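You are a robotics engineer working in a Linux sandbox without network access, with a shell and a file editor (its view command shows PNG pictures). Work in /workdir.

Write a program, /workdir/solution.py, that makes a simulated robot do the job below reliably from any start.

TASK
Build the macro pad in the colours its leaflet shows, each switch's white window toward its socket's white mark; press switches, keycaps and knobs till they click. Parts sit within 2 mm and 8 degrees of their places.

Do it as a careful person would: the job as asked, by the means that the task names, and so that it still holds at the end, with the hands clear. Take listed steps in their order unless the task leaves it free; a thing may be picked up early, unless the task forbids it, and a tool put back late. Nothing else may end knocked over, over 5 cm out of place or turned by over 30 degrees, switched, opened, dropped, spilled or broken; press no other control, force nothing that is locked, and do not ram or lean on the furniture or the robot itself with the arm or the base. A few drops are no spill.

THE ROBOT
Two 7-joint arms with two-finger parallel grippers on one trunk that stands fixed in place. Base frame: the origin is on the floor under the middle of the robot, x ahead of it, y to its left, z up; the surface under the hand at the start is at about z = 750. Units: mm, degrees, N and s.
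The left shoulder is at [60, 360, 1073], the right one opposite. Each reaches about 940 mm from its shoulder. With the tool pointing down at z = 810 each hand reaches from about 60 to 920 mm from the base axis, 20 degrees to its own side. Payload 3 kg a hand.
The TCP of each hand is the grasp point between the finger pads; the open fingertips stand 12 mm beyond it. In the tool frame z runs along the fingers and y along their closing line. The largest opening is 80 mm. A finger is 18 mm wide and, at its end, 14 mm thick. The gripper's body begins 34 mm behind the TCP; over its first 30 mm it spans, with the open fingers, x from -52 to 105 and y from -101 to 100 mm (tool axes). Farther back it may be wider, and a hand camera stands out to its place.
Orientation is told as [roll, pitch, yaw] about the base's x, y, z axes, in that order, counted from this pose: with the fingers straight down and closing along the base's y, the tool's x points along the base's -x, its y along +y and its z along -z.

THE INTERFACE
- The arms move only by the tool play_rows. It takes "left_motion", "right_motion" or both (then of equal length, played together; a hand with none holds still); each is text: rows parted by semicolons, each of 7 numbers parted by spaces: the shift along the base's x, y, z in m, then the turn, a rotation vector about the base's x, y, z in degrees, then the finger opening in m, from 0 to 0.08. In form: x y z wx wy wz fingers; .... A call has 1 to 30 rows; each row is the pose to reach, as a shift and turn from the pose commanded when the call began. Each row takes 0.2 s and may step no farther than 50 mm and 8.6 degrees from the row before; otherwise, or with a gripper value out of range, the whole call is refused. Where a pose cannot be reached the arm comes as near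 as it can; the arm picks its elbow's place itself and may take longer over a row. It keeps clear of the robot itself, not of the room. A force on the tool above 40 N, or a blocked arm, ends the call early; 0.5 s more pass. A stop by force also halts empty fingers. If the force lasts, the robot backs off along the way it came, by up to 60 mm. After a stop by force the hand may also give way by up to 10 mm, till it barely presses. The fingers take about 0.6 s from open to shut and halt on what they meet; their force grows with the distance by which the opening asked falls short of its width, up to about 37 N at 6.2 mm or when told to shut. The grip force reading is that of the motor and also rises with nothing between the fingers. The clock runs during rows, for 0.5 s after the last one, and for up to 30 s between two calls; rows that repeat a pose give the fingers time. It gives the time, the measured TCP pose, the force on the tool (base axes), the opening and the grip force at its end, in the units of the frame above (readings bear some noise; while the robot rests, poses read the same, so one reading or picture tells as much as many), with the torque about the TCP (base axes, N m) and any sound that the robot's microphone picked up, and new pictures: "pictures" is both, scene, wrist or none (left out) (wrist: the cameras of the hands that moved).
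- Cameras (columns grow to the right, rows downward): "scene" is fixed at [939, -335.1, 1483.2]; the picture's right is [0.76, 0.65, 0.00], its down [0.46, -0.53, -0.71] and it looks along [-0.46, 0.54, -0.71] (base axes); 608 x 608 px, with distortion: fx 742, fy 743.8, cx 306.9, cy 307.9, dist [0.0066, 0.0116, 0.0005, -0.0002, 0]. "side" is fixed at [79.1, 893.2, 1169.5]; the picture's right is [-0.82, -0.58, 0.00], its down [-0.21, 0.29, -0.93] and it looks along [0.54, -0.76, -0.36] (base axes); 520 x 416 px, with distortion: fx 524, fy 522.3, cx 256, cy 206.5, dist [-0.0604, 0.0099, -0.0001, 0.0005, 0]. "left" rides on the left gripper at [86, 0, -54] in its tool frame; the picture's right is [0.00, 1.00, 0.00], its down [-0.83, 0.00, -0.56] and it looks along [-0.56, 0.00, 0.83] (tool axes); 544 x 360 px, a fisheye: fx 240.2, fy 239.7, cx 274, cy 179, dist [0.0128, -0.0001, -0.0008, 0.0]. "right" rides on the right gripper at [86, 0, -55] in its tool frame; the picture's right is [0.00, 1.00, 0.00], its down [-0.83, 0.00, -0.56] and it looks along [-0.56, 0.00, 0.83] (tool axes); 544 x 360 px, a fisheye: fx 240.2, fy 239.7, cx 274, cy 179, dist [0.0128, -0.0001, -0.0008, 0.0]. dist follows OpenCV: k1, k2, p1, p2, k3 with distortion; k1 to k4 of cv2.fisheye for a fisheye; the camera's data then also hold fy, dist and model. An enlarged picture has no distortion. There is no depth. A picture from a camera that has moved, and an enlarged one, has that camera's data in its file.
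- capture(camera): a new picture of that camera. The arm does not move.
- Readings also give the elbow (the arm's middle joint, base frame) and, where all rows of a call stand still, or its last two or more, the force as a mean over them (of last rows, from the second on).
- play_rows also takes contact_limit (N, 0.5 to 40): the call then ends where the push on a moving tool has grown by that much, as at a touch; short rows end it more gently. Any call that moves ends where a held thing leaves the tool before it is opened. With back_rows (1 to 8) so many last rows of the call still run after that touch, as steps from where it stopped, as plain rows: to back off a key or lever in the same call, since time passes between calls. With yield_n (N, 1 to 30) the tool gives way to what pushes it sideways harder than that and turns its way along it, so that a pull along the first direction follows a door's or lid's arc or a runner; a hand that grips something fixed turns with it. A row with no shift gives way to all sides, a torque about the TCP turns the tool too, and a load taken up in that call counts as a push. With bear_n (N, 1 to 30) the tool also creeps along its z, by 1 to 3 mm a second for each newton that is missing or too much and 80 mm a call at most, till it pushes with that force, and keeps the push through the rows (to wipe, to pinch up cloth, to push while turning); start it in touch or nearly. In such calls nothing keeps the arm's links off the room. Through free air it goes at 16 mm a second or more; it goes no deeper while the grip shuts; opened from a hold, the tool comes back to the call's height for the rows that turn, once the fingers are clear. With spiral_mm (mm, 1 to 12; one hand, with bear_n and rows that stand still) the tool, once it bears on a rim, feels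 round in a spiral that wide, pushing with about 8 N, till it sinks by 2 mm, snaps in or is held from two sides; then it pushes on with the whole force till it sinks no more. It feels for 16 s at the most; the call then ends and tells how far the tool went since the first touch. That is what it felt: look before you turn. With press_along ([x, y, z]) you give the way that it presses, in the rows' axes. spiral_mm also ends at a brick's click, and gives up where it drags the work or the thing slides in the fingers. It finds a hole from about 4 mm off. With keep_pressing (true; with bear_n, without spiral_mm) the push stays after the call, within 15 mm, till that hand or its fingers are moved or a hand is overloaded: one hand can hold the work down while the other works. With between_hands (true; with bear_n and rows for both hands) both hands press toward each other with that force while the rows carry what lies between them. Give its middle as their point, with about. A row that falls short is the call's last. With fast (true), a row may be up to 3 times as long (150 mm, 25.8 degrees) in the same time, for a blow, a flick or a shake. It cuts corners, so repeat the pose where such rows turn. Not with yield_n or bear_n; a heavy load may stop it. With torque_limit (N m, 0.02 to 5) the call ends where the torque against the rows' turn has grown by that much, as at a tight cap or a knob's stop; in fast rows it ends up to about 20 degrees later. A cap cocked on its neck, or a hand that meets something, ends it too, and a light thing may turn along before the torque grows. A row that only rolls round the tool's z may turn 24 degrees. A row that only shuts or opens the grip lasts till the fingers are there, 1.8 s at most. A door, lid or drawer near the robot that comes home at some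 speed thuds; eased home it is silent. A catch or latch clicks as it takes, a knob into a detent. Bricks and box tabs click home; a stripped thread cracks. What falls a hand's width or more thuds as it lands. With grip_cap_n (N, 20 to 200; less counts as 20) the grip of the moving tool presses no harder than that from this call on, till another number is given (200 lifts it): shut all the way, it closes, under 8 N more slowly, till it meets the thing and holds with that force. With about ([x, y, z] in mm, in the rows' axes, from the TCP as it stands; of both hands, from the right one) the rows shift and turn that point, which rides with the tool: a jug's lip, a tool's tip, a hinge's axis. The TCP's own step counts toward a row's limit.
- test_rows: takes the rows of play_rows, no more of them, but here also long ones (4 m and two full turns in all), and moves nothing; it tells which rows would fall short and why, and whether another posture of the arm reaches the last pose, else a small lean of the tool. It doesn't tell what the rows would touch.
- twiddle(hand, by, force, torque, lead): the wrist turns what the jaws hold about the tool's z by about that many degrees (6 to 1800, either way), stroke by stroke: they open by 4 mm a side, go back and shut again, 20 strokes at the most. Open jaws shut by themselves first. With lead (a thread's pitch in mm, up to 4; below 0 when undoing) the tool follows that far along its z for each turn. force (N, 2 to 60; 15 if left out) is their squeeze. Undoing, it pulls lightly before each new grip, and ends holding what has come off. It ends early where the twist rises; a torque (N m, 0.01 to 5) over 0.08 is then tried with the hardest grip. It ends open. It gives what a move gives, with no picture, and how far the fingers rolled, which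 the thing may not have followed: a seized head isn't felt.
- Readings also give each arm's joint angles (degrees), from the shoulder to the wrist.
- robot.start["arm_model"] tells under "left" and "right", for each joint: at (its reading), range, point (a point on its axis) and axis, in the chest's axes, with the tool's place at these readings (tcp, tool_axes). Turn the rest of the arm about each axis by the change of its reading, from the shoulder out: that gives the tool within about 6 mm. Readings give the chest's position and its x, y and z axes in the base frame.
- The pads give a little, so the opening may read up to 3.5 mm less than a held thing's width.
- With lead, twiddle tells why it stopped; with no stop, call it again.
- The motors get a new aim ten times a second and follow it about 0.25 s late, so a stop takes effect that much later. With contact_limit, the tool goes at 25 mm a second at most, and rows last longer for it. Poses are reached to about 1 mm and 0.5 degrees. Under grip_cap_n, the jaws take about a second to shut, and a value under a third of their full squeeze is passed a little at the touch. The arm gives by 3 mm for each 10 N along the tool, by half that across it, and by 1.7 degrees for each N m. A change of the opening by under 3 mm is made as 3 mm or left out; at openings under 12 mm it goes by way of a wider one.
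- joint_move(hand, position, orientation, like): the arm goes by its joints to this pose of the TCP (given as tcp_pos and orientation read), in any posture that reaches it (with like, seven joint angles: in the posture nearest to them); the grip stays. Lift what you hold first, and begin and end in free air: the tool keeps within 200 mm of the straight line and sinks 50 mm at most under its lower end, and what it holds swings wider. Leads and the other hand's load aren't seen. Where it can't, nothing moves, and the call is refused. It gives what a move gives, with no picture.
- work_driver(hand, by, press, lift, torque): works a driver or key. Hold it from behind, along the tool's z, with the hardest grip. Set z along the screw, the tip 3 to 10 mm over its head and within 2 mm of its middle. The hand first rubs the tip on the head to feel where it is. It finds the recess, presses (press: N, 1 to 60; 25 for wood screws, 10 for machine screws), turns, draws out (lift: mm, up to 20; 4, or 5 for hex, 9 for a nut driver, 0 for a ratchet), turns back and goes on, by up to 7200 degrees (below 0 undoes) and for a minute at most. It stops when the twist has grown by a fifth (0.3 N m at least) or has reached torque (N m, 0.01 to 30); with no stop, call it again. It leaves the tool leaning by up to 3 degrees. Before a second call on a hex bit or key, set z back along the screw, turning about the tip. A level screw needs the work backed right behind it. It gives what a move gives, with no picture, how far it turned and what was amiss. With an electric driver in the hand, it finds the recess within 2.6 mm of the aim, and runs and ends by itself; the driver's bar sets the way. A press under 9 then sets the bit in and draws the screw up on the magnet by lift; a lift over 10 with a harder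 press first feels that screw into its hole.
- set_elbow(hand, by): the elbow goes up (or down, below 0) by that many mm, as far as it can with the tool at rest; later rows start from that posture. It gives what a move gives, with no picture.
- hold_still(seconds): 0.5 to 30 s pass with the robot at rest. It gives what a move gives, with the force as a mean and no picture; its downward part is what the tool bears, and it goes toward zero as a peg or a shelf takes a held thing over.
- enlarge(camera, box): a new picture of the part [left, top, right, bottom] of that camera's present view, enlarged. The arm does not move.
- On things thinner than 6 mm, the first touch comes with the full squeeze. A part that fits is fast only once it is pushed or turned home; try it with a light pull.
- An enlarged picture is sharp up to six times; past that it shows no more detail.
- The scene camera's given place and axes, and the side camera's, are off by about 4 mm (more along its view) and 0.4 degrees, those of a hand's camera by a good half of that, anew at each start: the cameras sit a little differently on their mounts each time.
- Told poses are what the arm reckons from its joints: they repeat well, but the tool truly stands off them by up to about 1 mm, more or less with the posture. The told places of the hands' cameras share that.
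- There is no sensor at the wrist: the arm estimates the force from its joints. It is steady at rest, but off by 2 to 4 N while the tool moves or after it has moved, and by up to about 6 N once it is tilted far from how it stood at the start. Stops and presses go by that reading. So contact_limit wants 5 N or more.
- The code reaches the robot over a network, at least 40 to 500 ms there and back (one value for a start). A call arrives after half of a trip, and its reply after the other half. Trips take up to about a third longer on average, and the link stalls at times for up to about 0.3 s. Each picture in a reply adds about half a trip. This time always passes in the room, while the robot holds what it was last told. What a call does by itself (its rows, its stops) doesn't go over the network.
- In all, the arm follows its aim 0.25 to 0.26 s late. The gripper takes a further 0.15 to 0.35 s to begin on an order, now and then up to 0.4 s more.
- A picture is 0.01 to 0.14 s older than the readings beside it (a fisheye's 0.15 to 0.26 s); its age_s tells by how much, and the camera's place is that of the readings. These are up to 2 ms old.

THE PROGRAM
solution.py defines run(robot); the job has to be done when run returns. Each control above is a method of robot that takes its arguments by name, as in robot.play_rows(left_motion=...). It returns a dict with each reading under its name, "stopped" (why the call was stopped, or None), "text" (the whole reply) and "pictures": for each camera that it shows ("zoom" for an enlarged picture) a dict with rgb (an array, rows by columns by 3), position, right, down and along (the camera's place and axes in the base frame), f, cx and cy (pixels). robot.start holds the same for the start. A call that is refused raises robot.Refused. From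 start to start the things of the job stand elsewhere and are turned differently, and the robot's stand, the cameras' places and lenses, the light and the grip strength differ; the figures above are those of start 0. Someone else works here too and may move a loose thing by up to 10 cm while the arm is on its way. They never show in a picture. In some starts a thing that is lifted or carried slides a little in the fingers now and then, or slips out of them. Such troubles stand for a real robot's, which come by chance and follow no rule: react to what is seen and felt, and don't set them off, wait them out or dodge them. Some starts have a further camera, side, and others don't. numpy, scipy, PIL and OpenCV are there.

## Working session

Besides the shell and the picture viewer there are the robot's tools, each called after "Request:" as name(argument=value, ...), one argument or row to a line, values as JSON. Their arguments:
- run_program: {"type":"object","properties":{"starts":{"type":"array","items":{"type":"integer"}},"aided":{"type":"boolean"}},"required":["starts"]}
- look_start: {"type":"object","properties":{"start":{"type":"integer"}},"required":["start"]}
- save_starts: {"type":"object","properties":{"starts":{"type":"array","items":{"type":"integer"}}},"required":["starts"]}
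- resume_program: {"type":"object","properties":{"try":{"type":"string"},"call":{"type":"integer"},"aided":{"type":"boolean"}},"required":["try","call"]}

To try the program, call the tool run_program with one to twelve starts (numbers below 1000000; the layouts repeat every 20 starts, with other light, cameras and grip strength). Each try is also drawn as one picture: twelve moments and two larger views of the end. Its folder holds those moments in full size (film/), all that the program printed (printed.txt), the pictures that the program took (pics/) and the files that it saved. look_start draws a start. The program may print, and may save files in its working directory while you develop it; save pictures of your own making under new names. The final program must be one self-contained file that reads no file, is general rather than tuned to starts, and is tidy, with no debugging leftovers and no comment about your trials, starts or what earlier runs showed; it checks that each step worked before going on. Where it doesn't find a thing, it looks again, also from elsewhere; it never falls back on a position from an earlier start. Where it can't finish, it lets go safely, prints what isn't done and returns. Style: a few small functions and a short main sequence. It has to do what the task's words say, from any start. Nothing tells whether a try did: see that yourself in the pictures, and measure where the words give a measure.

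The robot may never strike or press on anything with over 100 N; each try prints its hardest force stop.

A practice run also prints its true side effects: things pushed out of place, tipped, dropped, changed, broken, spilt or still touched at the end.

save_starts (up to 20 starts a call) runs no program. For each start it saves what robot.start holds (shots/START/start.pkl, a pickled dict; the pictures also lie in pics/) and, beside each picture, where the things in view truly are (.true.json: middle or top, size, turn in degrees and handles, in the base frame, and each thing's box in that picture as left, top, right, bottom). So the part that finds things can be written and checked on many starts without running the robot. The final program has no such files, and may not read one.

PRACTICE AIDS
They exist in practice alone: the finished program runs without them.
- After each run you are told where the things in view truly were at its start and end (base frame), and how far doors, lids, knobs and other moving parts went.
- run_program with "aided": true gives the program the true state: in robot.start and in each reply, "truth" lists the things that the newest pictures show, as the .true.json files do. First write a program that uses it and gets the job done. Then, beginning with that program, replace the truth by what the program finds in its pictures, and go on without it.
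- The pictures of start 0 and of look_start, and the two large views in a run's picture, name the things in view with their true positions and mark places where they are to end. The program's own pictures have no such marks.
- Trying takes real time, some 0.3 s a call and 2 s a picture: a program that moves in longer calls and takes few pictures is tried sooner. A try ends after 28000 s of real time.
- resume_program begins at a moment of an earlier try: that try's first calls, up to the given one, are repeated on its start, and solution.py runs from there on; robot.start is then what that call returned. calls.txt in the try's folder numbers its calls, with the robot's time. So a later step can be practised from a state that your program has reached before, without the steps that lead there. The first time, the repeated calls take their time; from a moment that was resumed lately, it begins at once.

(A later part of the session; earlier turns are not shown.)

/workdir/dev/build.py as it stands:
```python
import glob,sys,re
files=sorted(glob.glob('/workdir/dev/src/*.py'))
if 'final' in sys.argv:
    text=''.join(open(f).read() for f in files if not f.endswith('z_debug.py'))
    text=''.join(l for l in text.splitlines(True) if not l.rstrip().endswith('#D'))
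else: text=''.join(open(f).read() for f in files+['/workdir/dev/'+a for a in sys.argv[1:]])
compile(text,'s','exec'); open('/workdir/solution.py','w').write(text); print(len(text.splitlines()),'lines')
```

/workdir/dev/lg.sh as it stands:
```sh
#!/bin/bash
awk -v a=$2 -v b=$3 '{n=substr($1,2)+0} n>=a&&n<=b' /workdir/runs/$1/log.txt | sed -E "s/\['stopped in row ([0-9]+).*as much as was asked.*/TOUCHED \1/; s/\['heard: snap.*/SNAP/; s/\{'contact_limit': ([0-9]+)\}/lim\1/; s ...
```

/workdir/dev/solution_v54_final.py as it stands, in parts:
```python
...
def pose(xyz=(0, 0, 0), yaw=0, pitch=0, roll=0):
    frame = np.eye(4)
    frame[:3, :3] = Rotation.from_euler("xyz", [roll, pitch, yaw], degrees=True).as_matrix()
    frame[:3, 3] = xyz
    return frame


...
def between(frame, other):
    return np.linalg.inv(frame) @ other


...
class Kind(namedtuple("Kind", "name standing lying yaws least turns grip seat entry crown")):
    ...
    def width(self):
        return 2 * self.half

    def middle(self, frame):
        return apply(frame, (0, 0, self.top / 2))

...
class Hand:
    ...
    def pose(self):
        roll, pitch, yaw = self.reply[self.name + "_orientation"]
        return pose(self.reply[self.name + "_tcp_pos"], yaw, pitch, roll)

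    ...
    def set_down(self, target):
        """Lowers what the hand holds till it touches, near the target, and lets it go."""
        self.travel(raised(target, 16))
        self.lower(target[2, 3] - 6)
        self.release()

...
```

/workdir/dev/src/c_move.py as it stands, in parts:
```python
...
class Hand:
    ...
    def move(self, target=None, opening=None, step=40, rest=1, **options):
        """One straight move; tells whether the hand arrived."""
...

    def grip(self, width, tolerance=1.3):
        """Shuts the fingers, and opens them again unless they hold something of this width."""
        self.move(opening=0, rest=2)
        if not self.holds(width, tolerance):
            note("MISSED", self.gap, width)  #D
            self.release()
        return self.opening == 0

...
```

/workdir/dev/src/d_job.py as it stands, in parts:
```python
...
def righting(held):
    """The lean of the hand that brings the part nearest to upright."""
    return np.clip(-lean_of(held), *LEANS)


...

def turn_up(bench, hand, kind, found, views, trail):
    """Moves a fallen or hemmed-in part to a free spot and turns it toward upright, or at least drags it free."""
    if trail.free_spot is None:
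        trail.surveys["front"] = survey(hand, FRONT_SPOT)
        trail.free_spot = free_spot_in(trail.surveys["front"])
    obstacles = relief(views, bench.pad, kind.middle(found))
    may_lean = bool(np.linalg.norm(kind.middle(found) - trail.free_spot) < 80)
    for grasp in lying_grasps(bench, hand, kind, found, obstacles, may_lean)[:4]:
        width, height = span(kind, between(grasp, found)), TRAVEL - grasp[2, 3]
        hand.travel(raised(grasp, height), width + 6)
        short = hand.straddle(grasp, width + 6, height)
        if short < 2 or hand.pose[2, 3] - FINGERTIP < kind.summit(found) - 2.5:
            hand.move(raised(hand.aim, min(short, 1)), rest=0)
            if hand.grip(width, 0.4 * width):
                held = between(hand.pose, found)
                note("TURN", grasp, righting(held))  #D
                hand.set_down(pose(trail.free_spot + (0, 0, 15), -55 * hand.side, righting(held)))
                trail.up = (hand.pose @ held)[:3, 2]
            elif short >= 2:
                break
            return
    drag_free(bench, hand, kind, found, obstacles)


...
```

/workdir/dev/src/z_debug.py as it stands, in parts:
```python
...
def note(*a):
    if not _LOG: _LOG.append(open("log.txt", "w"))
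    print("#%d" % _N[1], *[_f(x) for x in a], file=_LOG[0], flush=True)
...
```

```bash
cd /workdir/dev && cat src/b_see.py
```

```text
# Seeing

def camera_pose(picture):
    frame = np.eye(4)
    frame[:3] = np.array([picture[key] for key in ("right", "down", "along", "position")]).T
    return frame


class View:
    """An enlarged picture with its camera's pose and the boxes that block its sight."""

    def __init__(self, picture, correction, blocks):
        self.rgb = picture["rgb"].astype(np.float32)
        self.focal, self.centre = picture["f"], np.array([picture["cx"], picture["cy"]])
        self.told = camera_pose(picture)
        self.pose, self.blocks = self.told @ correction, blocks

    def pixels(self, points, camera=None):
        local = apply(np.linalg.inv(self.pose if camera is None else camera), points)
        return self.centre + self.focal * local[..., :2] / np.maximum(local[..., 2:], 1)

    def colours(self, pixels):
        return cv2.remap(self.rgb, pixels.astype(np.float32), None, cv2.INTER_LINEAR, borderMode=cv2.BORDER_REPLICATE)

    def shows(self, points):
        pixels = self.pixels(points)
        seen = ((pixels > 2) & (pixels < np.array(self.rgb.shape[1::-1]) - 3)).all(-1)
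        for frame, low, high in self.blocks:
            seen &= ~hidden(between(frame, self.pose)[:3, 3], apply(np.linalg.inv(frame), points), low, high)
        return seen

    def flat(self, frame, half):
        """The picture laid onto the frame's xy plane at 1 mm a pixel, each pixel's point, and if it is in sight."""
        across = np.arange(-half, half + 1.0)
        points = apply(frame, np.stack(np.meshgrid(across, across, [0.0], indexing="ij"), -1)[:, :, 0])
        return self.colours(self.pixels(points)), points, self.shows(points)

    def at_height(self, point, height):
        eye = self.pose[:3, 3]
        return eye + (point - eye) * (height - eye[2]) / (point[2] - eye[2])


def find_edges(view, frame, edges, reach):
    """For each model edge in sight: its middle, the pixel where the picture has it, its normal, and if it was found."""
    edges = edges[view.shows(apply(frame, edges[:, :6].reshape(-1, 2, 3))).all(1)]
    if not len(edges):
        return np.zeros((0, 3)), np.zeros((0, 2)), np.zeros((0, 2)), np.zeros(0)
    ends = apply(frame, edges[:, :6].reshape(-1, 2, 3))
    pixels = view.pixels(ends)
    along = pixels[:, 1] - pixels[:, 0]
    normal = along[:, ::-1] * [-1, 1] / np.linalg.norm(along, axis=1, keepdims=True)
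    per_mm = view.focal / ((ends.mean(1) - view.pose[:3, 3]) @ view.pose[:3, 2])[:, None]
    offsets = np.linspace(-reach, reach, 41)
    line = pixels[:, :1] + np.linspace(0.15, 0.85, 12)[:, None] * along[:, None]
    grid = line[:, :, None] + offsets[:, None] * (normal * per_mm)[:, None, None]
    profiles = view.colours(grid.reshape(-1, 41, 2)).reshape(-1, 12, 41, 3).mean(1)
    blur = max(1.3, 2.4 / reach)
    slope = gaussian_filter1d(profiles, blur, axis=1, order=1, mode="nearest") * blur * 2.5
    strength = np.where(edges[:, 6:] == 0, np.linalg.norm(slope, axis=2), edges[:, 6:] * slope.mean(2))
    peaks = (strength[:, 1:-1] > strength[:, :-2]) & (strength[:, 1:-1] >= strength[:, 2:])
    best = (strength[:, 1:-1] * peaks * (1 - 0.6 * (offsets[1:-1] / reach) ** 2)).argmax(1) + 1
    before, top, after = (strength[np.arange(len(best)), best + k] for k in (-1, 0, 1))
    offset = offsets[best] + reach / 40 * (after - before) / np.maximum(2 * top - before - after, 1e-6)
    found = view.pixels(ends.mean(1)) + np.clip(offset, -reach, reach)[:, None] * normal * per_mm
    return (edges[:, :3] + edges[:, 3:6]) / 2, found, normal / per_mm, (top > 3) & (top >= before) & (top >= after)


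def fit(views, model, start, spread, reaches=(4, 2, 1, 0.6)):
    """Fits a model's edges to the views and returns its pose and the share of edges that agree.

    spread tells how far its shift and turn, and then those of the camera on its mount, may be off; 0 locks one.
    """
    spread = np.r_[spread, np.zeros(12 - len(spread))]
    free, change = spread > 0, np.zeros(12)
    cameras = [view.pose for view in views]

    def misfit(change):
        frame = nudged(start, change[:6])
        return np.concatenate([((view.pixels(apply(frame, points), nudged(camera, change[6:])) - found) * normal).sum(1)
                               for view, camera, (points, found, normal, _) in zip(views, cameras, hits)])

    for reach in reaches:
        frame = nudged(start, change[:6])
        hits = [find_edges(view, frame, model.edges(between(frame, view.pose)[:3, 3]), reach) for view in views]
        valid = np.concatenate([hit[3] for hit in hits])
        errors = misfit(change)
        slopes = np.array([misfit(change + 1e-3 * unit) - errors for unit in np.eye(12)[free]]).T / 1e-3
        step = np.zeros(free.sum())
        for width in reach * np.array([0.6, 0.4, 0.3, 0.2, 0.2, 0.2]):
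            weighted = slopes.T * valid / (1 + ((errors + slopes @ step) / width) ** 2) / 0.2 ** 2
            step = -np.linalg.solve(weighted @ slopes + np.diag(spread[free] ** -2.0),
                                    weighted @ errors + change[free] / spread[free] ** 2)
        change[free] += step
        for view, camera in zip(views, cameras):
            view.pose = nudged(camera, change[6:])
    agreeing = valid * np.exp(-0.5 * (misfit(change) / (0.4 * reaches[-1])) ** 2)
    return nudged(start, change[:6]), agreeing.sum() / (len(agreeing) + 1)


def best_of(fits):
    return max(fits, key=lambda result: result[1])


def contrast(view, frame, model):
    """How much the colours differ across the model's edges; a true outline has more of it than shading."""
    _, found, normal, _ = find_edges(view, frame, model.edges(between(frame, view.pose)[:3, 3]), 0.8)
    if not len(found):
        return 0
    across = 0.5 * normal / (normal ** 2).sum(1, keepdims=True)
    inner, outer = np.log(view.colours(np.array([found - across, found + across])) + 15)
    return np.minimum(np.linalg.norm(inner - outer, axis=1), 0.3).mean()


def log_slopes(picture):
    return np.gradient(cv2.GaussianBlur(np.log(picture + 15), None, 0.8), axis=(0, 1))


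def closedness(picture, seen):
    """How clearly each pixel is ringed by an outline of a part's size."""
    down, right = log_slopes(picture)
    sides = []
    for angle in np.arange(16) * np.pi / 8:
        spoke = np.zeros((29, 29), np.uint8)
        for radius in range(7, 14):
            spoke[14 + round(radius * np.cos(angle)), 14 + round(radius * np.sin(angle))] = 1
        slope = np.linalg.norm(down * np.cos(angle) + right * np.sin(angle), axis=2) * seen
        sides.append(cv2.dilate(slope, spoke, borderValue=0))
    return cv2.GaussianBlur(np.sort(sides, axis=0)[1:6].mean(0).astype(np.float32), None, 2)


def peaks_of(score, least):
    peaks = np.argwhere((score == maximum_filter(score, 15)) & (score > least))
    return sorted(map(tuple, peaks), key=lambda peak: -score[peak])


def patch_colour(picture, row, column, half=4):
    return np.median(picture[max(row - half, 0):row + half + 1, max(column - half, 0):column + half + 1], axis=(0, 1))


def colour_cost(colour, kind, name):
    """How far a colour is from the named one; shade counts for little."""
    ratio = np.log((colour + 0.05) / (np.array(COLOURS[kind.name][name]) + 0.05))
    shade = np.maximum(np.abs(ratio.mean(-1) + 0.15) - 0.15, 0)
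    return ratio.std(-1) * 3 ** 0.5 + shade * (0.1 if kind is KNOB else 0.4)


def likeness(picture, seen, part, before=None):
    """How much the patch round each pixel looks like the part, by colour and size, and is new if before is given."""
    costs = {name: colour_cost(picture, part.kind, name) for name in COLOURS[part.kind.name]}
    alike = np.exp(-(costs[part.colour] / 0.22) ** 2) * (costs[part.colour] == np.min(list(costs.values()), axis=0))
    if before is not None:
        ratio = np.log((picture + 0.08) / (before + 0.08)) * seen[..., None]
        change = np.linalg.norm(ratio - cv2.blur(ratio, (61, 61)), axis=2)
        alike = np.maximum(alike, 0.3) * cv2.erode(np.clip(change / 0.2 - 0.5, 0, 1), np.ones((3, 3)))
    ringed = np.minimum(closedness(picture * 180, seen) / 0.08, 1)
    return cv2.GaussianBlur(cv2.blur(alike * seen, (13, 13)) * ringed ** 2, None, 2)


class Pad:
    """The case with the parts that are in it so far."""

    def __init__(self):
        self.frame, self.parts = None, []

    def nominal(self):
        return raised(self.frame, PLATE - self.frame[2, 3])

    def place(self, part):
        return self.frame @ pose((*part.spot, part.kind.seat))

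    def blocks(self):
        return [part.kind.block(self.place(part)) for part in self.parts]

    def heights(self, points):
        """How high the case and what is on it stand at these points."""
        local = apply(np.linalg.inv(self.frame), points)[..., :2]
        heights = np.where((np.abs(local) < (80, 47.5)).all(-1), PLATE, TABLE)
        fitted = [(part.spot, part.kind.half, part.kind.seat + part.kind.top) for part in self.parts]
        for spot, half, top in [(spot, 3, 12) for spot in SHAFTS] + fitted:
            heights = np.where((np.abs(local - spot) < half).all(-1), PLATE + top, heights)
        return heights

    def explains(self, point):
        """Whether what looks like a loose part with its middle at the point belongs to the case or is fitted to it."""
        fitted = [part.kind.middle(self.place(part)) for part in self.parts]
        return point[2] < self.heights(point) - 7 or any(np.linalg.norm(middle - point) < 6 for middle in fitted)

    def edges(self, eye):
        edges = rectangle(0, 0, 0, 79.7, 47.2, 0, 8)
        edges = [edge for index, edge in enumerate(edges) if 0 < index % 8 < 7]
        for x, y in SOCKETS:
            edges += rectangle(x, y + 11.28, 0, 4.05, 1.48, -1)
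            if not any(part.spot == (x, y) for part in self.parts):
                edges += rectangle(x, y, 0, 7.47, 7.47, 1)
        for part in {part.spot: part for part in self.parts}.values():
            origin = np.array([*part.spot, part.kind.seat])
            edges += list(part.kind.standing.edges(eye - origin)[::3] + [*origin, *origin, 0])
        return np.array(edges)

    def guesses(self, view, middle):
        """The frames at which the grid of sockets best matches the picture."""
        picture, points, seen = view.flat(pose((*middle, PLATE + 5)), 200)
        ringed, guesses = np.minimum(closedness(picture, seen), 0.12), []
        for yaw in range(0, 360, 3):
            shifts = np.round(apply(pose(yaw=yaw), np.c_[SOCKETS, np.zeros(8)])[:, :2]).astype(int)
            score = sum(np.roll(ringed, -shift, axis=(0, 1)) for shift in shifts)
            guesses.append((pose((*points.reshape(-1, 3)[score.argmax(), :2], PLATE), yaw), score.max()))
        return [frame for frame, _ in sorted(guesses, key=lambda guess: -guess[1])[:16]]


def read_sheet(view, near):
    """Finds the leaflet's FROM ABOVE panel; returns the sheet's frame at its middle, or None."""
    facing = pose(near, -90) @ pose(roll=60)
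    picture, points, seen = view.flat(facing, 300)
    value = picture.max(2)
    paper = cv2.morphologyEx(cv2.GaussianBlur(value, None, 1), cv2.MORPH_CLOSE, np.ones((81, 81), np.uint8))
    dark = np.uint8((value < 0.62 * paper) & seen)
    for contour in cv2.findContours(dark, cv2.RETR_LIST, cv2.CHAIN_APPROX_NONE)[0]:
        top, left, height, width = cv2.boundingRect(contour)
        if 55 < width < 140 and abs(width / height - 1.69) < 0.12 and cv2.contourArea(contour) > 0.88 * width * height:
            eye, middle = view.pose[:3, 3], points[left:left + width, top:top + height].mean((0, 1))
            facing[:3, 3] = eye + (middle - eye) * 91 / width
            return facing
    return None


def printed_names(view, sheet, kind, spots):
    """The names of the colours that are printed at these spots of the sheet."""
    picture = view.flat(sheet, 220)[0]
    paper = patch_colour(picture, 220, 220 + 36)
    colours = [patch_colour(picture, 220 + round(u), 220 + round(v), 2) / paper for u, v in spots]
    names = list(COLOURS[kind.name])
    costs = np.array([[colour_cost(colour, kind, name) for name in names] for colour in colours])
    chosen = linear_sum_assignment(costs)
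    note("printed", kind.name, costs[chosen])  #D
    return [names[index] for index in chosen[1]] if costs[chosen].max() < 0.5 else []


def sheet_parts(view, sheet):
    """All parts in the order of the leaflet's steps."""
    rows = printed_names(view, sheet, SWITCH, [(-166, 190), (-66, 190)])
    parts = [Part(SWITCH, name, spot) for name, spot in zip(np.repeat(rows, 4), SOCKETS)]
    for kind, spots in ((KEYCAP, SOCKETS), (KNOB, SHAFTS)):
        names = printed_names(view, sheet, kind, np.array(spots) * 0.567)
        parts += [Part(kind, name, spot) for name, spot in zip(names, spots)]
    return parts


def wooden(picture):
    hue, saturation, _ = cv2.split(cv2.cvtColor(picture / 255, cv2.COLOR_RGB2HSV))
    return (hue > 18) & (hue < 50) & (saturation > 0.38)


def trays_in(picture, seen):
    """Which pixels lie inside a tray, and the colour that white has there, judged by the wood."""
    wood = cv2.morphologyEx(np.uint8(seen & wooden(picture)), cv2.MORPH_OPEN, np.ones((3, 3)))
    trays = np.zeros_like(wood)
    for contour in cv2.findContours(wood, cv2.RETR_EXTERNAL, cv2.CHAIN_APPROX_SIMPLE)[0]:
        if min(cv2.minAreaRect(contour)[1]) > 60:
            cv2.fillConvexPoly(trays, cv2.convexHull(contour), 1)
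    white = np.median(picture[wood & trays > 0], axis=0) / WOOD if trays.any() else None
    return cv2.erode(trays, np.ones((19, 19))), white


def edginess(view, frame, half):
    """Where the frame's xy plane shows sharp edges, at 1 mm a pixel; what is out of sight counts as one."""
    picture, _, seen = view.flat(frame, half)
    return np.float32((np.linalg.norm(log_slopes(picture), axis=(0, 3)) > 0.08) | ~seen)


def crowding(view, grasp, kind):
    """How much stands where the fingers would come down."""
    edges = edginess(view, pose((*grasp[:2, 3], grasp[2, 3] - 8), yaw_of(grasp)), 26)[17:36]
    width = 23 - round(kind.half)
    return max(edges[:, :width].mean(), edges[:, -width:].mean())


def relief(views, pad, middle):
    """Points round a fallen part, each as high as the case, a tray's rim or a neighbour in the tray stands there."""
    level = pose((*middle[:2], max(RIM, middle[2] + 2)))
    layers = [view.flat(level, 40) for view in views]
    points = layers[0][1]
    if middle[2] < PLATE:
        taken = [wooden(picture) | ~seen for picture, _, seen in layers]
    else:
        taken = [edginess(view, level, 40) > 0 for view in views] + [np.linalg.norm(points - middle, axis=2) > 13]
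    heights = pad.heights(points)
    points[..., 2] = np.where(np.all(taken, axis=0) & (heights == TABLE), level[2, 3], heights)
    return points.reshape(-1, 3)


def hollow(view, frame, kind):
    """Whether the top of a cap or knob at this pose shows the hole of an underside."""
    grey = view.flat(frame @ pose((0, 0, kind.top)), 6)[0].mean(2)
    around = min(side.mean() for side in (grey[5:8, :2], grey[5:8, -2:], grey[:2, 5:8], grey[-2:, 5:8]))
    return kind is not SWITCH and grey[5:8, 5:8].mean() < 0.83 * around


def coloured(view, white, frame, part, tolerance):
    """Whether what is at this pose has the part's colour."""
    colour = view.flat(pose(part.kind.middle(frame)), 7)[0].mean((0, 1)) / white
    least = min(colour_cost(colour, part.kind, name) for name in COLOURS[part.kind.name])
    return colour_cost(colour, part.kind, part.colour) < min(least + 0.08, tolerance)


def shows_top(view, white, frame, part):
    return coloured(view, white, frame, part, 0.4) and not hollow(view, frame, part.kind)


def fit_standing(views, kind, frame, heights, yaws=(0,)):
    """Fits an upright part that the first view shows at the frame, from each of these heights and yaws."""
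    middle = kind.middle(frame)
    starts = [pose(views[0].at_height(middle, height + kind.top / 2) - (0, 0, kind.top / 2), yaw_of(frame) + yaw)
              for height in heights for yaw in yaws]
    return best_of(fit(views, kind.standing, start, [4, 4, 6, 0, 0, 10 * (kind is not KNOB)]) for start in starts)


def rough_pose(view, kind, point):
    """The pose of a part that stands near the point, from one picture taken from above."""
    picture, points, seen = view.flat(pose(point), 36)
    ringed = closedness(picture, seen) * seen * np.exp(-(np.linalg.norm(points - point, axis=2) / 20) ** 2)
    middle = points.reshape(-1, 3)[ringed.argmax()]
    return fit_standing([view], kind, pose(middle - (0, 0, kind.top / 2)), (PLATE + 8, TABLE + 5), kind.yaws)


def middle_of(views, white, part, ray):
    """Where along a line of sight the views agree on something that looks like the part."""
    best = []
    for point in ray:
        layers = [view.flat(pose(point), 24) for view in views]
        points = layers[0][1]
        score = sum(likeness(picture / white, seen, part) for picture, _, seen in layers)
        score *= np.exp(-(np.linalg.norm(points - point, axis=2) / 10) ** 2)
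        best.append((points.reshape(-1, 3)[score.argmax()], score.max()))
    return best_of(best)[0]


def grain(views, point):
    """The yaw of the stripes round the point, such as the flutes of a knob on its side; None if there are none."""
    patch = pose(point) @ np.diag([0.3, 0.3, 1, 1])
    slopes = np.array([down + 1j * right for down, right in (log_slopes(view.flat(patch, 12)[0]) for view in views)])
    coherence = (slopes ** 2).mean() / ((abs(slopes) ** 2).mean() + 0.012 ** 2)
    return np.angle(coherence, deg=True) / 2 + 90 if abs(coherence) > 0.4 else None


def lying_pose(views, kind, middle):
    """The pose of a part that may lie any way up, and how well it fits."""
    spread = [4, 4, 4, 15, 15, 15 * (kind is not KNOB)]
    guesses = [pose(middle, yaw, tilt)
               for tilt in (0, 45, 90, 135, 180) for yaw in range(0, 360 if tilt % 180 else 90, 18)]
    axis = grain(views, middle) if kind is KNOB else None
    if axis is not None:
        spread = [4, 4, 4, 2, 10, 0]
        guesses = [pose(middle - (0, 0, depth), axis + turn, tilt) @ pose((0, aside, 0))
                   for depth in (3, 7) for turn in (0, 180) for tilt in (60, 90, 120) for aside in (-3, 0, 3)]
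    rough = sorted((fit(views, kind.lying, guess @ pose((0, 0, -kind.top / 2)), spread, (4, 2.5, 1.2))
                    for guess in guesses), key=lambda result: -result[1])
    return best_of(fit(views, kind.lying, start, spread, (2, 1, 0.6)) for start, _ in rough[:8])


def any_pose(views, white, part, ray, up):
    """The pose of a part that stands or lies on a line of sight, and how well it fits; up hints at its top's way."""
    kind = part.kind
    lying, quality = lying_pose(views, kind, middle_of(views, white, part, ray))
    level = pose(kind.middle(lying) - (0, 0, kind.top / 2), yaw_of(lying))
    level = fit_standing(views, kind, level, [level[2, 3]], kind.yaws)[0]
    standing, agreement = fit(views, kind.standing, level, [4, 4, 4, 10, 10, 10 * (kind is not KNOB)], (2, 1.5, 1, 0.6))
    flat = abs(lying[2, 2]) > 0.86
    if shows_top(views[0], white, standing, part) and (agreement > 0.56 or flat and agreement > quality - 0.1):
        return standing, agreement
    flipped = lying @ pose((0, 0, kind.top), pitch=180)
    if flat:
        wrong_way = shows_top(views[0], white, lying if lying[2, 2] > 0 else flipped, part) != (lying[2, 2] > 0)
    else:
        wrong_way = kind is not SWITCH and lying[:3, 2] @ up < -0.3
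    return flipped if wrong_way else lying, quality
```

```bash
cd /workdir/dev && python rec.py 032_start312 726 734 230; echo; python rec.py 032_start319 152 164 230; cat src/z_debug.py
```

```text
B3.7 !#730 stopped in row 1 (left hand) M0.0 DRAG(0.4,0.9)

TURN p0>52 
#164 = redsw


import os, pickle, time
np.set_printoptions(suppress=True, linewidth=250, precision=2)
_LOG = []; _N = [0, 0]
def _f(a):
    if isinstance(a, np.ndarray) and a.shape == (4, 4):
        r = Rotation.from_matrix(a[:3, :3]).as_euler("xyz", degrees=True)
        return "[%.2f %.2f %.2f|r%.1f p%.1f y%.1f]" % (*a[:3, 3], *r)
    if isinstance(a, (float, np.floating)): return "%.2f" % a
    return str(a)
def note(*a):
    if not _LOG: _LOG.append(open("log.txt", "w"))
    print("#%d" % _N[1], *[_f(x) for x in a], file=_LOG[0], flush=True)
def log_move(h, target, options):
    r = h.reply
    extra = [l[:110] for l in r["text"].split("\n") if l and not l.startswith(("left_", "right_", "chest", "t:", "left j", "right j", "stops so", "truth"))]
    note("   .", h.name[0], "t%.0f" % r["t"], h.pose, "err", (h.pose - target)[:3, 3], "gap", h.gap, "F", r[h.name + "_force"], options or "", extra or "")
def show(tag, v, frame, model):
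    im = np.clip(v.rgb, 0, 255).astype(np.uint8).copy(); E = model.edges(between(frame, v.pose)[:3, 3])
    P, F, N, ok = find_edges(v, frame, E, .8); q = v.pixels(apply(frame, P)) if len(P) else []
    for a, b, n, o in zip(q, F, N, ok):
        t = np.array([n[1], -n[0]]); t = t / np.linalg.norm(t) * 4; good = o and abs((a - b) @ n) < .35
        cv2.line(im, tuple(np.int32((a - t) * 16)), tuple(np.int32((a + t) * 16)), (0, 255, 0) if good else (255, 0, 255), 1, cv2.LINE_AA, 4)
    name = "%03d_%s" % (_N[1], tag); cv2.putText(im, name, (5, 15), 0, .5, (255, 255, 0))
    cv2.imwrite("o" + name + ".jpg", im[..., ::-1])
    pickle.dump(frame, open("f" + name + ".pkl", "wb"))
def keep(v, h):
    v.number = _N[1]
    pickle.dump(dict(rgb=cv2.imencode(".jpg", v.rgb[..., ::-1].astype(np.uint8), [1, 97, cv2.IMWRITE_JPEG_SAMPLING_FACTOR, cv2.IMWRITE_JPEG_SAMPLING_FACTOR_444])[1], focal=v.focal, centre=v.centre, told=v.told, pose=v.pose, blocks=v.blocks, hand=h.pose, gap=h.gap, name=h.name, truth=_T[0]), open("v%03d.pkl" % _N[1], "wb"))
_T = [None]; _ALL = []
def dump(b, part, trail):
    plain = lambda p: (p.kind.name, str(p.colour), p.spot); sv = lambda s: (s.hand.name, tuple(map(float, s.spot)), s.view.number)
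    pickle.dump(dict(frame=b.pad.frame, done=[plain(p) for p in b.pad.parts], todo=[plain(p) for p in _ALL[_ALL.index(part):]], all=[plain(p) for p in _ALL], sheet=b.sheet, last=b.last_spot, hand=b.hand.name,
                     first=[sv(s) for s in b.first_surveys], trail=({k: sv(s) for k, s in trail.surveys.items()}, trail.free_spot, trail.up),
                     ready=[h.name for h in b.ready], hands={h.name: (h.correction, h.white, h.opening, h.aim) for h in (b.left, b.right)}), open("s%03d.pkl" % _N[1], "wb"))
def keep_pair(before, picture, seen, score, white, part, spot):
    im = np.hstack([before, picture, np.clip(score * 500, 0, 255)[..., None] + 60 * ~seen[..., None] * np.array([1, 0, 0])])
    cv2.imwrite("o%03d_pair.jpg" % _N[1], np.clip(im, 0, 255).astype(np.uint8)[..., ::-1])
def keep_study(ray, white, part, pad, found, up):
    plain = lambda p: (p.kind.name, str(p.colour), p.spot)
    pickle.dump(dict(ray=ray, white=white, part=plain(part), frame=pad.frame, done=[plain(p) for p in pad.parts], found=found, up=up), open("y%03d.pkl" % _N[1], "wb"))
    note("TRUTH", [(t["name"][:12], t["centre"], t.get("tilt"), t["yaw"]) for t in _T[0] or [] if part.colour in t["name"] and part.kind.name in t["name"] and np.linalg.norm(np.array(t["centre"][:2]) - ray[5][:2]) < 40])
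def final_look(b):
    if b.pad.frame is None: return
    h = b.take(b.left); m = b.pad.frame[:3, 3]
    h.travel(pose(m + (10, 0, 110), 0, 10), opening=80); v = h.look(box_corners(b.pad.frame, 85, 55)); cv2.imwrite("final.jpg", v.rgb[..., ::-1].astype(np.uint8))
_run = run
def run(robot):
    first = dict(robot.start)
    if "left" not in first["pictures"] or "right" not in first["pictures"]:
        first["pictures"] = {n: robot.capture(camera=n)["pictures"][n] for n in ("left", "right")}
    class Proxy:
        start, Refused = first, robot.Refused
        def __getattr__(self, name):
            def call(**k):
                _N[1] += 1
                r = getattr(robot, name)(**k); _T[0] = r.get("truth") or _T[0]
                return r
            return call
    _T.append(robot.start.get('truth') or []); _run(Proxy())
```

```bash
cd /workdir/dev && ./lg.sh 032_start312 722 760 260 | cut -c1-260; echo; ./lg.sh 032_start319 150 164 230
```

```text
#722 LYING [552.52 132.48 779.4|r0.0 p0.0 y0.0] 0.71 tilt 47.14
#722 TRUTH [('blue key swi', [551.0, 132.0, 778.0], 47, -49.0), ('blue key swi', [531.0, 151.0, 774.0], 0, -42.0)]
#723. l [369.3 50.5 1030.4|r0.1 p19.9 y0.2] err [-0.7  0.5  0.4] gap 40.0 F [0.5, 2.3, -0.7]  
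#724 free [0.   4.93 0.   4.72 0.24 4.97 0.   4.4  0.24 5.26]
#724 plans [(0, 0, 0, 28), (120, 0, 0, 32), (0, 0, -3, 34), (0, 0, 3, 34), (15, 0, 0, 34), (45, 0, 0, 35)]
#725. l [460.1 90.8 927.1|r0.0 p-0.1 y-85.2] err [-1.16 -0.44  0.1 ] gap 28.0 F [0.3, 0.8, 0.7]  
#726. l [552.3 132.7 823.9|r0.0 p-0.1 y-169.8] err [-0.22  0.22 -0.1 ] gap 28.0 F [-0.6, 0.7, 0.6]  
#727. l [552.3 132.6 824.0|r0.0 p-0.1 y-169.8] err [-0.22  0.12  0.  ] gap 28.0 F [-0.6, 0.7, 0.5] lim10 
#728. l [551.7 132.7 791.1|r-0.1 p-0.2 y-169.8] err [-0.82  0.22  3.7 ] gap 28.0 F [-1.0, 0.7, 0.6] lim7 TOUCHED 14
#728 BLOCKED 3.7 [-0.82  0.22]
#729. l [551.9 132.7 792.0|r-0.1 p-0.1 y-169.8] err [ 0.2  0.  -0.1] gap 28.0 F [-0.5, 0.8, -0.9]  
#730. l [553.9 132.4 799.4|r0.0 p0.0 y-169.7] err [ 2.2 -0.3  7.3] gap 0.0 F [-1.9, 0.0, 4.5]  ['stopped in row 1 (left hand): the force on the tool passed its limit at 104 N (the readings are from after the']
#730 MISSED 0.0 21.61
#731. l [554.8 133.7 799.8|r0.0 p0.0 y-169.6] err [0.9 1.3 0.4] gap 4.0 F [-1.5, -0.4, 0.9]  
#731 DRAG [554.43 137.1 800.61|r0.0 p0.0 y-60.0] [0.38 0.92 0.  ] 0.93
#732. l [553.7 134.0 821.4|r0.0 p0.0 y-169.6] err [-0.2  1.6 -2.6] gap 4.0 F [-0.8, 1.1, -0.7]  
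#733. l [554.6 136.2 824.2|r0.1 p0.0 y-60.1] err [ 0.17 -0.9   0.2 ] gap 0.0 F [-0.9, 0.7, 0.2]  
#734. l [554.5 135.9 799.8|r0.1 p0.1 y-60.1] err [ 0.07 -1.2   4.39] gap 0.0 F [-0.9, 2.4, 2.7] lim7 TOUCHED 10
#735. l [564.1 158.7 798.2|r0.1 p0.1 y-60.1] err [ 0.42  0.63 -0.1 ] gap 0.0 F [-0.4, 1.8, 0.0] lim12 
#735 ===== blue switch (21, -18)
#736. l [563.5 159.1 824.4|r0.1 p0.0 y-60.1] err [-0.18  1.03  0.4 ] gap 0.0 F [-1.6, 1.5, -1.1]  
#737. l [547.1 160.3 1029.7|r0.2 p20.0 y0.2] err [-0.    0.45 -0.3 ] gap 0.0 F [-0.4, 2.4, -0.6]  
#738 find_pad [547.28 159.46 772.52|r0.0 p0.0 y-42.3] 0.92
#739. l [608.0 361.0 1030.1|r0.1 p20.0 y0.1] err [0.  1.  0.1] gap 0.0 F [0.1, 2.0, -0.9]  
#741. l [547.2 160.2 1030.3|r0.1 p20.0 y0.2] err [-0.03  0.14  0.3 ] gap 0.0 F [-2.0, 1.0, -0.4]  
#743. l [370.6 50.8 1030.0|r0.1 p19.9 y0.2] err [0.6 0.8 0. ] gap 0.0 F [-0.3, 0.6, 0.3]  
#744 sightings blue new [(31, 549, 134)]
#745. l [584.4 134.6 839.1|r0.0 p0.0 y-0.2] err [0.17 0.54 0.1 ] gap 40.0 F [-2.1, 0.7, -1.7]  
#747. l [555.3 100.5 839.0|r0.0 p0.0 y-79.8] err [-0.    0.91  0.  ] gap 40.0 F [-0.2, 1.7, -1.1]  
#749. l [571.5 162.0 839.0|r-0.2 p0.1 y50.2] err [-0.22  1.13  0.  ] gap 40.0 F [-0.5, -0.7, 0.2]  
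#750 LYING [552.78 134.57 776.2|r0.0 p0.0 y0.0] 0.55 tilt 95.94
#750 TRUTH [('blue key swi', [551.0, 133.0, 777.0], 102, -77.0), ('blue key swi', [531.0, 151.0, 774.0], 0, -43.0)]
#750 plans [(0, 0, 3, 41), (0, 0, 0, 43), (0, 0, 6, 43), (165, 0, 0, 45), (165, 0, -3, 47), (0, 0, -3, 49)]
#751. l [564.6 148.8 831.1|r-0.1 p0.1 y-53.6] err [ 0.97  0.49 -0.4 ] gap 23.0 F [-0.3, 2.0, -1.2]  
#752. l [555.5 136.4 824.1|r0.1 p0.1 y-157.0] err [-0.05  0.66  0.1 ] gap 23.0 F [-1.1, -0.4, -0.4]  
#753. l [555.5 136.3 824.0|r0.0 p0.1 y-157.0] err [-0.05  0.56  0.  ] gap 23.0 F [-1.1, -0.3, -0.5] lim10 
#754. l [555.8 135.6 823.9|r0.0 p0.1 y-157.0] err [ 0.21  0.41 -0.1 ] gap 23.0 F [-1.8, 0.3, -0.8]  
#755. l [555.5 136.3 791.4|r-0.1 p0.0 y-156.9] err [-0.09  1.11  7.1 ] gap 23.0 F [-1.0, 1.7, 1.1] lim7 TOUCHED 14
#755 BLOCKED 7.2 [-0.05  0.56]
#756. l [555.6 136.0 792.3|r0.0 p0.1 y-157.0] err [ 0.1 -0.3 -0.1] gap 23.0 F [-0.8, 2.0, -0.3]  
#757. l [557.6 135.8 800.3|r0.3 p0.3 y-156.9] err [ 2.1 -0.5  7.9] gap 12.0 F [-0.6, 0.1, 4.2]  ['stopped in row 1 (left hand): the force on the tool passed its limit at 71 N (the readings are from after the ']
#757 TURN [555.55 135.74 784.2|r0.0 p0.0 y-157.0] 52.0
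#758. l [556.8 136.6 822.4|r0.3 p0.3 y-156.9] err [-0.8  0.8 -1.6] gap 0.0 F [0.3, 2.2, -2.2]  
#759. l [369.6 50.3 822.3|r0.1 p52.1 y-55.1] err [-0.4  0.3 -1.7] gap 0.0 F [1.7, 5.2, 0.4]  
#760. l [369.8 49.8 779.9|r0.0 p52.1 y-55.2] err [-0.2 -0.2 -1.1] gap 0.0 F [-0.1, 5.3, 2.2] lim10 

#150. l [474.3 310.7 824.4|r-0.2 p-0.3 y14.0] err [ 0.24 -0.29  0.4 ] gap 22.1 F [0.0, 0.3, 0.3] lim10 
#151. l [474.9 310.4 793.5|r-0.2 p-0.4 y14.0] err [ 0.84 -0.59 27.04] gap 22.1 F [-0.3, -0.3, 0.1] lim7 TOUCHED 13
#151 BLOCKED 26.64 [ 0.84 -0.59]
#152. l [474.0 310.7 823.5|r-0.2 p-0.3 y14.0] err [-0.9  0.3 -0.5] gap 22.1 F [0.8, -0.4, -0.6]  
#153. l [471.5 310.7 823.6|r0.0 p0.4 y14.0] err [-0.62  0.19 -0.4 ] gap 22.1 F [1.2, 0.6, -1.1]  
#154. l [471.4 310.7 823.6|r0.0 p0.4 y14.0] err [-0.72  0.19 -0.4 ] gap 22.1 F [1.2, 0.7, -1.1] lim10 
#155. l [472.5 310.7 823.6|r0.0 p0.4 y14.0] err [-0.34  0.38 -0.8 ] gap 22.1 F [0.7, 0.6, -1.5]  
#156. l [472.3 310.6 824.6|r0.0 p0.4 y14.0] err [-0.15  0.47 -0.2 ] gap 22.1 F [0.5, 1.1, -1.2]  
#157. l [472.1 310.4 766.8|r0.0 p0.3 y14.0] err [-0.35  0.27 -0.26] gap 22.1 F [-0.4, 2.1, 0.5] lim7 
#158. l [472.1 310.5 766.8|r0.0 p0.4 y14.0] err [-0.35  0.37 -0.2 ] gap 22.1 F [-0.4, 2.1, 0.5]  
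#159. l [472.1 310.5 766.8|r0.0 p0.4 y14.0] err [-0.35  0.37 -0.2 ] gap 14.6 F [-0.4, 2.1, 0.5]  
#159 TURN [472.12 310.51 766.86|r0.0 p0.0 y14.0] 52.0
#160. l [472.0 310.8 824.4|r0.0 p0.4 y14.0] err [-0.45  0.67  0.4 ] gap 14.6 F [0.6, 0.5, 0.1]  
#161. l [339.1 50.6 823.7|r0.3 p52.4 y-54.8] err [-0.9  0.6 -0.3] gap 14.6 F [-3.1, 1.2, 3.4]  
#162. l [339.7 50.4 780.7|r0.4 p52.4 y-54.7] err [-0.3  0.4 -0.3] gap 14.6 F [-3.9, 1.5, 4.0] lim10 
#163. l [339.6 50.3 772.3|r0.4 p52.4 y-54.7] err [-0.4  0.3 13. ] gap 14.6 F [-2.2, 1.2, 4.2] lim7 TOUCHED 7
#164. l [339.6 50.4 772.3|r0.4 p52.4 y-54.7] err [0.  0.1 0. ] gap 19.5 F [-2.4, 1.0, 4.1]  
#164 ===== red switch (-33, 18)
```

```bash
cd /workdir/dev && cp -r src src_v54_backup && python - <<'E'
import re
p='src/c_move.py'; s=open(p).read()
s=s.replace('''    def grip(self, width, tolerance=1.3):
        """Shuts the fingers, and opens them again unless they hold something of this width."""
        self.move(opening=0, rest=2)
''','''    def grip(self, width, tolerance=1.3, force=200):
        """Shuts the fingers, and opens them again unless they hold something of this width."""
        self.move(opening=0, rest=2, grip_cap_n=force)
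''')
open(p,'w').write(s)
p='src/d_job.py'; s=open(p).read()
s=s.replace('''            if hand.grip(width, 0.4 * width):
                held = between(hand.pose, found)
''','''            if hand.grip(width, 0.4 * width, force=20):
                held = between(hand.pose, found)
''')
open(p,'w').write(s)
E
python resume.py 032_start312 710 1; ./lg.sh 032_start319 133 150 230
```

```text
1284 lines
resume at call 710 ('switch', 'blue', (21, -18))
#133. l [479.8 311.8 793.3|r0.1 p-0.1 y-89.7] err [-0.28  0.28 19.51] gap 0.0 F [0.2, 0.9, 0.9] lim7 TOUCHED 12
#133 ===== red switch (-33, 18)
#134. l [480.2 312.0 824.6|r0.2 p-0.2 y-89.7] err [0.4 0.2 0.6] gap 0.0 F [0.2, 1.8, -1.1]  
#135. l [478.4 166.2 1030.5|r-0.2 p20.1 y-0.0] err [ 0.26 -0.15  0.5 ] gap 0.0 F [-0.1, 0.1, -0.6]  
#136 find_pad [478.47 166.15 773.23|r0.0 p0.0 y125.6] 0.87
#137. l [556.6 390.2 1030.3|r-0.2 p20.0 y-0.1] err [0.6 0.2 0.3] gap 0.0 F [-2.1, 1.6, 0.5]  
#139. l [477.5 165.4 1030.3|r-0.2 p20.1 y-0.1] err [-0.16 -0.47  0.3 ] gap 0.0 F [0.2, 1.2, 0.1]  
#141. l [370.4 49.7 1029.7|r-0.2 p20.1 y-0.1] err [ 0.4 -0.3 -0.3] gap 0.0 F [-0.8, 2.5, -1.1]  
#142 sightings red new [(33, 476, 303), (14, 483, 318)]
#143. l [512.3 304.1 838.9|r0.0 p0.1 y-0.2] err [ 0.64  0.23 -0.1 ] gap 40.0 F [-0.8, 1.7, -0.3]  
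#145. l [482.9 269.3 839.9|r0.1 p-0.1 y-80.1] err [ 0.17 -0.1   0.9 ] gap 40.0 F [0.9, 0.1, 0.4]  
#147. l [499.4 330.6 839.1|r-0.2 p-0.3 y50.0] err [ 0.25 -0.08  0.1 ] gap 40.0 F [-1.2, 0.0, 1.2]  
#148 LYING [482.79 313.17 758.86|r0.0 p0.0 y0.0] 0.58 tilt 124.08
#148 TRUTH [('red key swit', [483.0, 313.0, 758.0], 38, 13.0)]
#148 plans [(0, 0, -9, 50), (0, 0, -11, 54), (0, 0, -6, 80), (0, 0, -3, 92), (0, 0, 0, 104), (0, 0, 3, 110)]
#149. l [474.3 310.6 824.4|r-0.2 p-0.3 y13.9] err [ 0.24 -0.39  0.4 ] gap 22.1 F [0.0, 0.3, 0.3]  
#150. l [474.3 310.7 824.4|r-0.2 p-0.3 y14.0] err [ 0.24 -0.29  0.4 ] gap 22.1 F [0.0, 0.3, 0.3] lim10 
```

```bash
cd /workdir/dev && python - <<'E'
p='src/d_job.py'; s=open(p).read()
s=s.replace('''                held = between(hand.pose, found)
                note("TURN", grasp, righting(held))  #D
                hand.set_down(pose(trail.free_spot + (0, 0, 15), -55 * hand.side, righting(held)))
                trail.up = (hand.pose @ held)[:3, 2]
''','''                stand_aside(hand, kind, found, trail)
''')
s=s.replace('''def turn_up(bench,''','''def stand_aside(hand, kind, found, trail):
    """Draws the part just gripped out to where the fingers came down, and sets it on the free spot, more upright."""
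    held, outward = between(hand.pose, found), hand.pose[:2, 3] - kind.middle(found)[:2]
    note("TURN", hand.pose, righting(held))  #D
    for shift in ((*outward, 1), (0, 0, 30)):
        hand.move(pose(shift) @ hand.aim, step=4, contact_limit=10)
    hand.set_down(pose(trail.free_spot + (0, 0, 15), -55 * hand.side, righting(held)))
    trail.up = (hand.pose @ held)[:3, 2]


def turn_up(bench,''')
open(p,'w').write(s)
E
python resume.py 032_start312 710 1
```

```text
1291 lines
resume at call 710 ('switch', 'blue', (21, -18))
```

Request:
resume_program(
  try="032_start312",
  call=710,
  aided=true,
)

```text
start 312: the program ran to its end; ended at 1536 s after 96 calls; force stops 0; side effects: none; picture: runs/033_start312/film.png
truly, at the start (base frame, mm): macro pad case middle [548.0, 160.0, 767.0], turned -42.0 degrees; red key switch middle [624.0, 513.0, 788.0], turned -89.0 degrees; white keycap middle [569.0, -36.0, 779.0], turned -90.0 degrees; red key switch middle [573.0, 462.0, 788.0], turned -89.0 degrees; yellow keycap middle [621.0, -85.0, 779.0], turned -90.0 degrees; red key switch middle [626.0, 413.0, 788.0], turned -89.0 degrees; orange keycap middle [569.0, -134.0, 779.0], turned -90.0 degrees; red key switch middle [575.0, 362.0, 788.0], turned -89.0 degrees; pink keycap middle [621.0, 13.0, 779.0], turned -90.0 degrees; blue key switch middle [572.0, 512.0, 788.0], turned -89.0 degrees; green keycap middle [621.0, -134.0, 779.0], turned -90.0 degrees; blue key switch middle [625.0, 463.0, 788.0], turned -89.0 degrees; teal keycap middle [569.0, 13.0, 779.0], turned -90.0 degrees; blue key switch middle [574.0, 412.0, 788.0], turned -89.0 degrees; purple keycap middle [621.0, -36.0, 779.0], turned -90.0 degrees; blue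 key switch middle [627.0, 363.0, 788.0], turned -89.0 degrees
truly, at the end (base frame, mm): macro pad case middle [547.0, 160.0, 767.0], turned -42.0 degrees; red key switch middle [515.0, 214.0, 774.0], turned -42.0 degrees; white keycap middle [569.0, -36.0, 779.0], turned -90.0 degrees; red key switch middle [535.0, 195.0, 774.0], turned -42.0 degrees; yellow keycap middle [621.0, -85.0, 779.0], turned -90.0 degrees; red key switch middle [555.0, 177.0, 774.0], turned -42.0 degrees; orange keycap middle [569.0, -134.0, 779.0], turned -90.0 degrees; red key switch middle [575.0, 159.0, 774.0], turned -42.0 degrees; pink keycap middle [621.0, 13.0, 779.0], turned -90.0 degrees; blue key switch middle [511.0, 169.0, 774.0], turned -42.0 degrees; green keycap middle [621.0, -134.0, 779.0], turned -90.0 degrees; blue key switch middle [491.0, 187.0, 774.0], turned -42.0 degrees; teal keycap middle [569.0, 13.0, 779.0], turned -90.0 degrees; blue key switch middle [551.0, 132.0, 774.0], turned -42.0 degrees; purple keycap middle [621.0, -36.0, 779.0], turned -90.0 degrees; blue key switch middle [531.0, 151.0, 774.0], turned -42.0 degrees
done blue switch
```

```bash
cd /workdir/dev && ./lg.sh 033_start312 11 30 200; python rec.py 033_start312 0 96 200; grep -n "grip_cap" ../runs/033_start312/log.txt | cut -c1-220; python resume.py 032_start319 133 1
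```

```text
#11. l [571.0 160.5 839.3|r0.0 p-0.1 y50.0] err [-0.72  0.63  0.3 ] gap 40.0 F [-1.8, 0.1, -0.7]  
#12 LYING [552.62 132.27 779.68|r0.0 p0.0 y0.0] 0.74 tilt 46.37
#12 TRUTH [('blue key swi', [551.0, 132.0, 778.0], 47, -49.0), ('blue key swi', [531.0, 151.0, 774.0], 0, -42.0)]
#13. l [370.1 50.9 1030.0|r-0.2 p20.1 y-0.0] err [0.1 0.9 0. ] gap 40.0 F [0.4, 2.3, -1.5]  
#14 free [0.   5.01 0.   4.73 0.23 5.06 0.   4.57 0.24 5.27]
#14 plans [(0, 0, 0, 28), (120, 0, 0, 32), (15, 0, 0, 33), (0, 0, -3, 34), (0, 0, 3, 34), (45, 0, 0, 34)]
#15. l [460.4 91.0 926.9|r-0.1 p0.1 y-85.1] err [-0.91 -0.14 -0.1 ] gap 28.0 F [0.1, 0.7, 0.9]  
#16. l [552.1 133.1 824.1|r0.1 p-0.2 y-169.8] err [-0.52  0.83  0.1 ] gap 28.0 F [-0.7, 0.2, 0.7]  
#17. l [552.0 133.1 824.1|r0.1 p-0.2 y-169.7] err [-0.62  0.83  0.1 ] gap 28.0 F [-0.7, 0.2, 0.7] lim10 
#18. l [552.5 132.0 824.0|r0.1 p-0.2 y-169.7] err [-0.73  0.55  0.1 ] gap 28.0 F [-0.4, 0.5, 0.8]  
#19. l [553.2 131.4 790.1|r0.0 p-0.2 y-169.7] err [-0.03 -0.05  2.52] gap 28.0 F [-1.8, 0.6, 5.0] lim7 
#19 BLOCKED 2.42 [ 0.58 -0.87]
#20. l [553.2 131.4 790.1|r0.0 p-0.2 y-169.7] err [ 0.  0. -1.] gap 28.0 F [-1.8, 0.5, 5.3]  
#21. l [553.4 132.5 790.2|r-0.1 p-0.1 y-170.1] err [ 0.2  1.1 -0.9] gap 20.6 F [1.3, 1.4, 2.1] {'grip_cap_n': 20} 
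#21 TURN [553.4 132.5 790.2|r-0.1 p-0.1 y-170.1] 46.27
#22. l [553.5 132.4 790.3|r-0.2 p-0.2 y-170.1] err [-0.48  0.77 -1.8 ] gap 20.6 F [-1.7, 2.5, 0.8] lim10 
#23. l [553.9 131.5 820.0|r-0.1 p-0.2 y-170.1] err [-0.08 -0.13 -2.1 ] gap 20.6 F [-1.5, 0.9, -1.3] lim10 
#24. l [553.5 131.8 821.5|r-0.1 p-0.2 y-170.1] err [-0.48  0.17 -2.5 ] gap 20.6 F [-1.9, 0.8, -1.5]  
#25. l [369.9 50.2 823.8|r0.1 p46.5 y-54.9] err [-0.1  0.2 -0.2] gap 20.6 F [1.0, 5.0, 0.6]  
#26. l [370.3 50.2 781.3|r0.1 p46.5 y-54.9] err [0.3 0.2 0.3] gap 20.6 F [0.3, 4.6, 1.1] lim10 
#27. l [369.6 49.9 769.6|r0.1 p46.5 y-54.9] err [-0.4 -0.1 10.9] gap 20.6 F [0.4, 2.7, 2.1] lim7 TOUCHED 9
#28. l [370.6 50.3 769.9|r0.1 p46.5 y-54.9] err [1.  0.4 0.3] gap 25.6 F [0.3, 2.9, 1.8]  
#28 ===== blue switch (21, -18)
#29. l [369.8 50.4 824.2|r0.1 p46.5 y-54.9] err [0.2 0.5 0.2] gap 25.6 F [-1.0, 2.7, 0.1]  
#30. l [546.8 160.4 1030.6|r0.2 p19.9 y0.2] err [0.02 0.34 0.6 ] gap 25.6 F [-1.8, 0.3, 0.9]  

#0 = bluesw sn35 #12 L74(552,132,779)t46 Tt47t0 B2.4 TURN p0>46 
#28 = bluesw sn41/35 #43 L85(355,59,758)t75 Tt75 TURN p-27>47 
#57 = bluesw sn49/48 #72 L84(366,56,761)t0 Tt0 f90 t1.1 CLICK
22:#21    . l t1394 [553.40 132.50 790.20|r-0.1 p-0.1 y-170.1] err [ 0.2  1.1 -0.9] gap 20.60 F [1.3, 1.4, 2.1] {'grip_cap_n': 20} 
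51:#50    . l t1455 [352.10 60.80 767.10|r0.0 p-27.9 y-16.0] err [0.45 0.15 0.7 ] gap 15.00 F [-0.1, 0.3, -1.2] {'grip_cap_n': 20} 
80:#78    . l t1511 [366.40 55.80 769.50|r-0.0 p-0.2 y35.3] err [-0.01 -0.24 -0.01] gap 14.60 F [-0.9, 0.1, 1.2] {'grip_cap_n': 200} 
1287 lines
resume at call 133 ('switch', 'red', (-33, 18))
```

Request:
resume_program(
  try="032_start319",
  call=133,
  aided=true,
)

```text
start 319: the program ran to its end; ended at 638 s after 202 calls; force stops 0; side effects: none; picture: runs/034_start319/film.png
truly, at the start (base frame, mm): macro pad case middle [478.0, 166.0, 767.0], turned 125.0 degrees; red key switch middle [574.0, 489.0, 788.0], turned -89.0 degrees; white keycap middle [519.0, -36.0, 779.0], turned -90.0 degrees; red key switch middle [523.0, 439.0, 788.0], turned -89.0 degrees; yellow keycap middle [571.0, -85.0, 779.0], turned -90.0 degrees; red key switch middle [575.0, 389.0, 788.0], turned -89.0 degrees; orange keycap middle [519.0, -134.0, 779.0], turned -90.0 degrees; red key switch middle [524.0, 339.0, 788.0], turned -89.0 degrees; pink keycap middle [571.0, 13.0, 779.0], turned -90.0 degrees; blue key switch middle [522.0, 489.0, 788.0], turned -89.0 degrees; green keycap middle [571.0, -134.0, 779.0], turned -90.0 degrees; blue key switch middle [575.0, 439.0, 788.0], turned -89.0 degrees; teal keycap middle [519.0, 13.0, 779.0], turned -90.0 degrees; blue key switch middle [523.0, 389.0, 788.0], turned -89.0 degrees; purple keycap middle [571.0, -36.0, 779.0], turned -90.0 degrees; blue key switch middle [576.0, 339.0, 788.0], turned -89.0 degrees
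truly, at the end (base frame, mm): macro pad case middle [478.0, 167.0, 767.0], turned 125.0 degrees; red key switch middle [574.0, 490.0, 788.0], turned -89.0 degrees; white keycap middle [519.0, -36.0, 779.0], turned -90.0 degrees; red key switch middle [483.0, 129.0, 774.0], turned 125.0 degrees; yellow keycap middle [571.0, -85.0, 779.0], turned -90.0 degrees; red key switch middle [498.0, 107.0, 774.0], turned 125.0 degrees; orange keycap middle [519.0, -134.0, 779.0], turned -90.0 degrees; red key switch middle [525.0, 339.0, 788.0], turned -89.0 degrees; pink keycap middle [571.0, 13.0, 779.0], turned -90.0 degrees; blue key switch middle [522.0, 489.0, 788.0], turned -89.0 degrees; green keycap middle [571.0, -134.0, 779.0], turned -90.0 degrees; blue key switch middle [575.0, 440.0, 788.0], turned -89.0 degrees; teal keycap middle [519.0, 13.0, 779.0], turned -90.0 degrees; blue key switch middle [524.0, 389.0, 788.0], turned -89.0 degrees; purple keycap middle [571.0, -36.0, 779.0], turned -90.0 degrees; blue key switch middle [576.0, 340.0, 788.0], turned -89.0 degrees
done red switch
```

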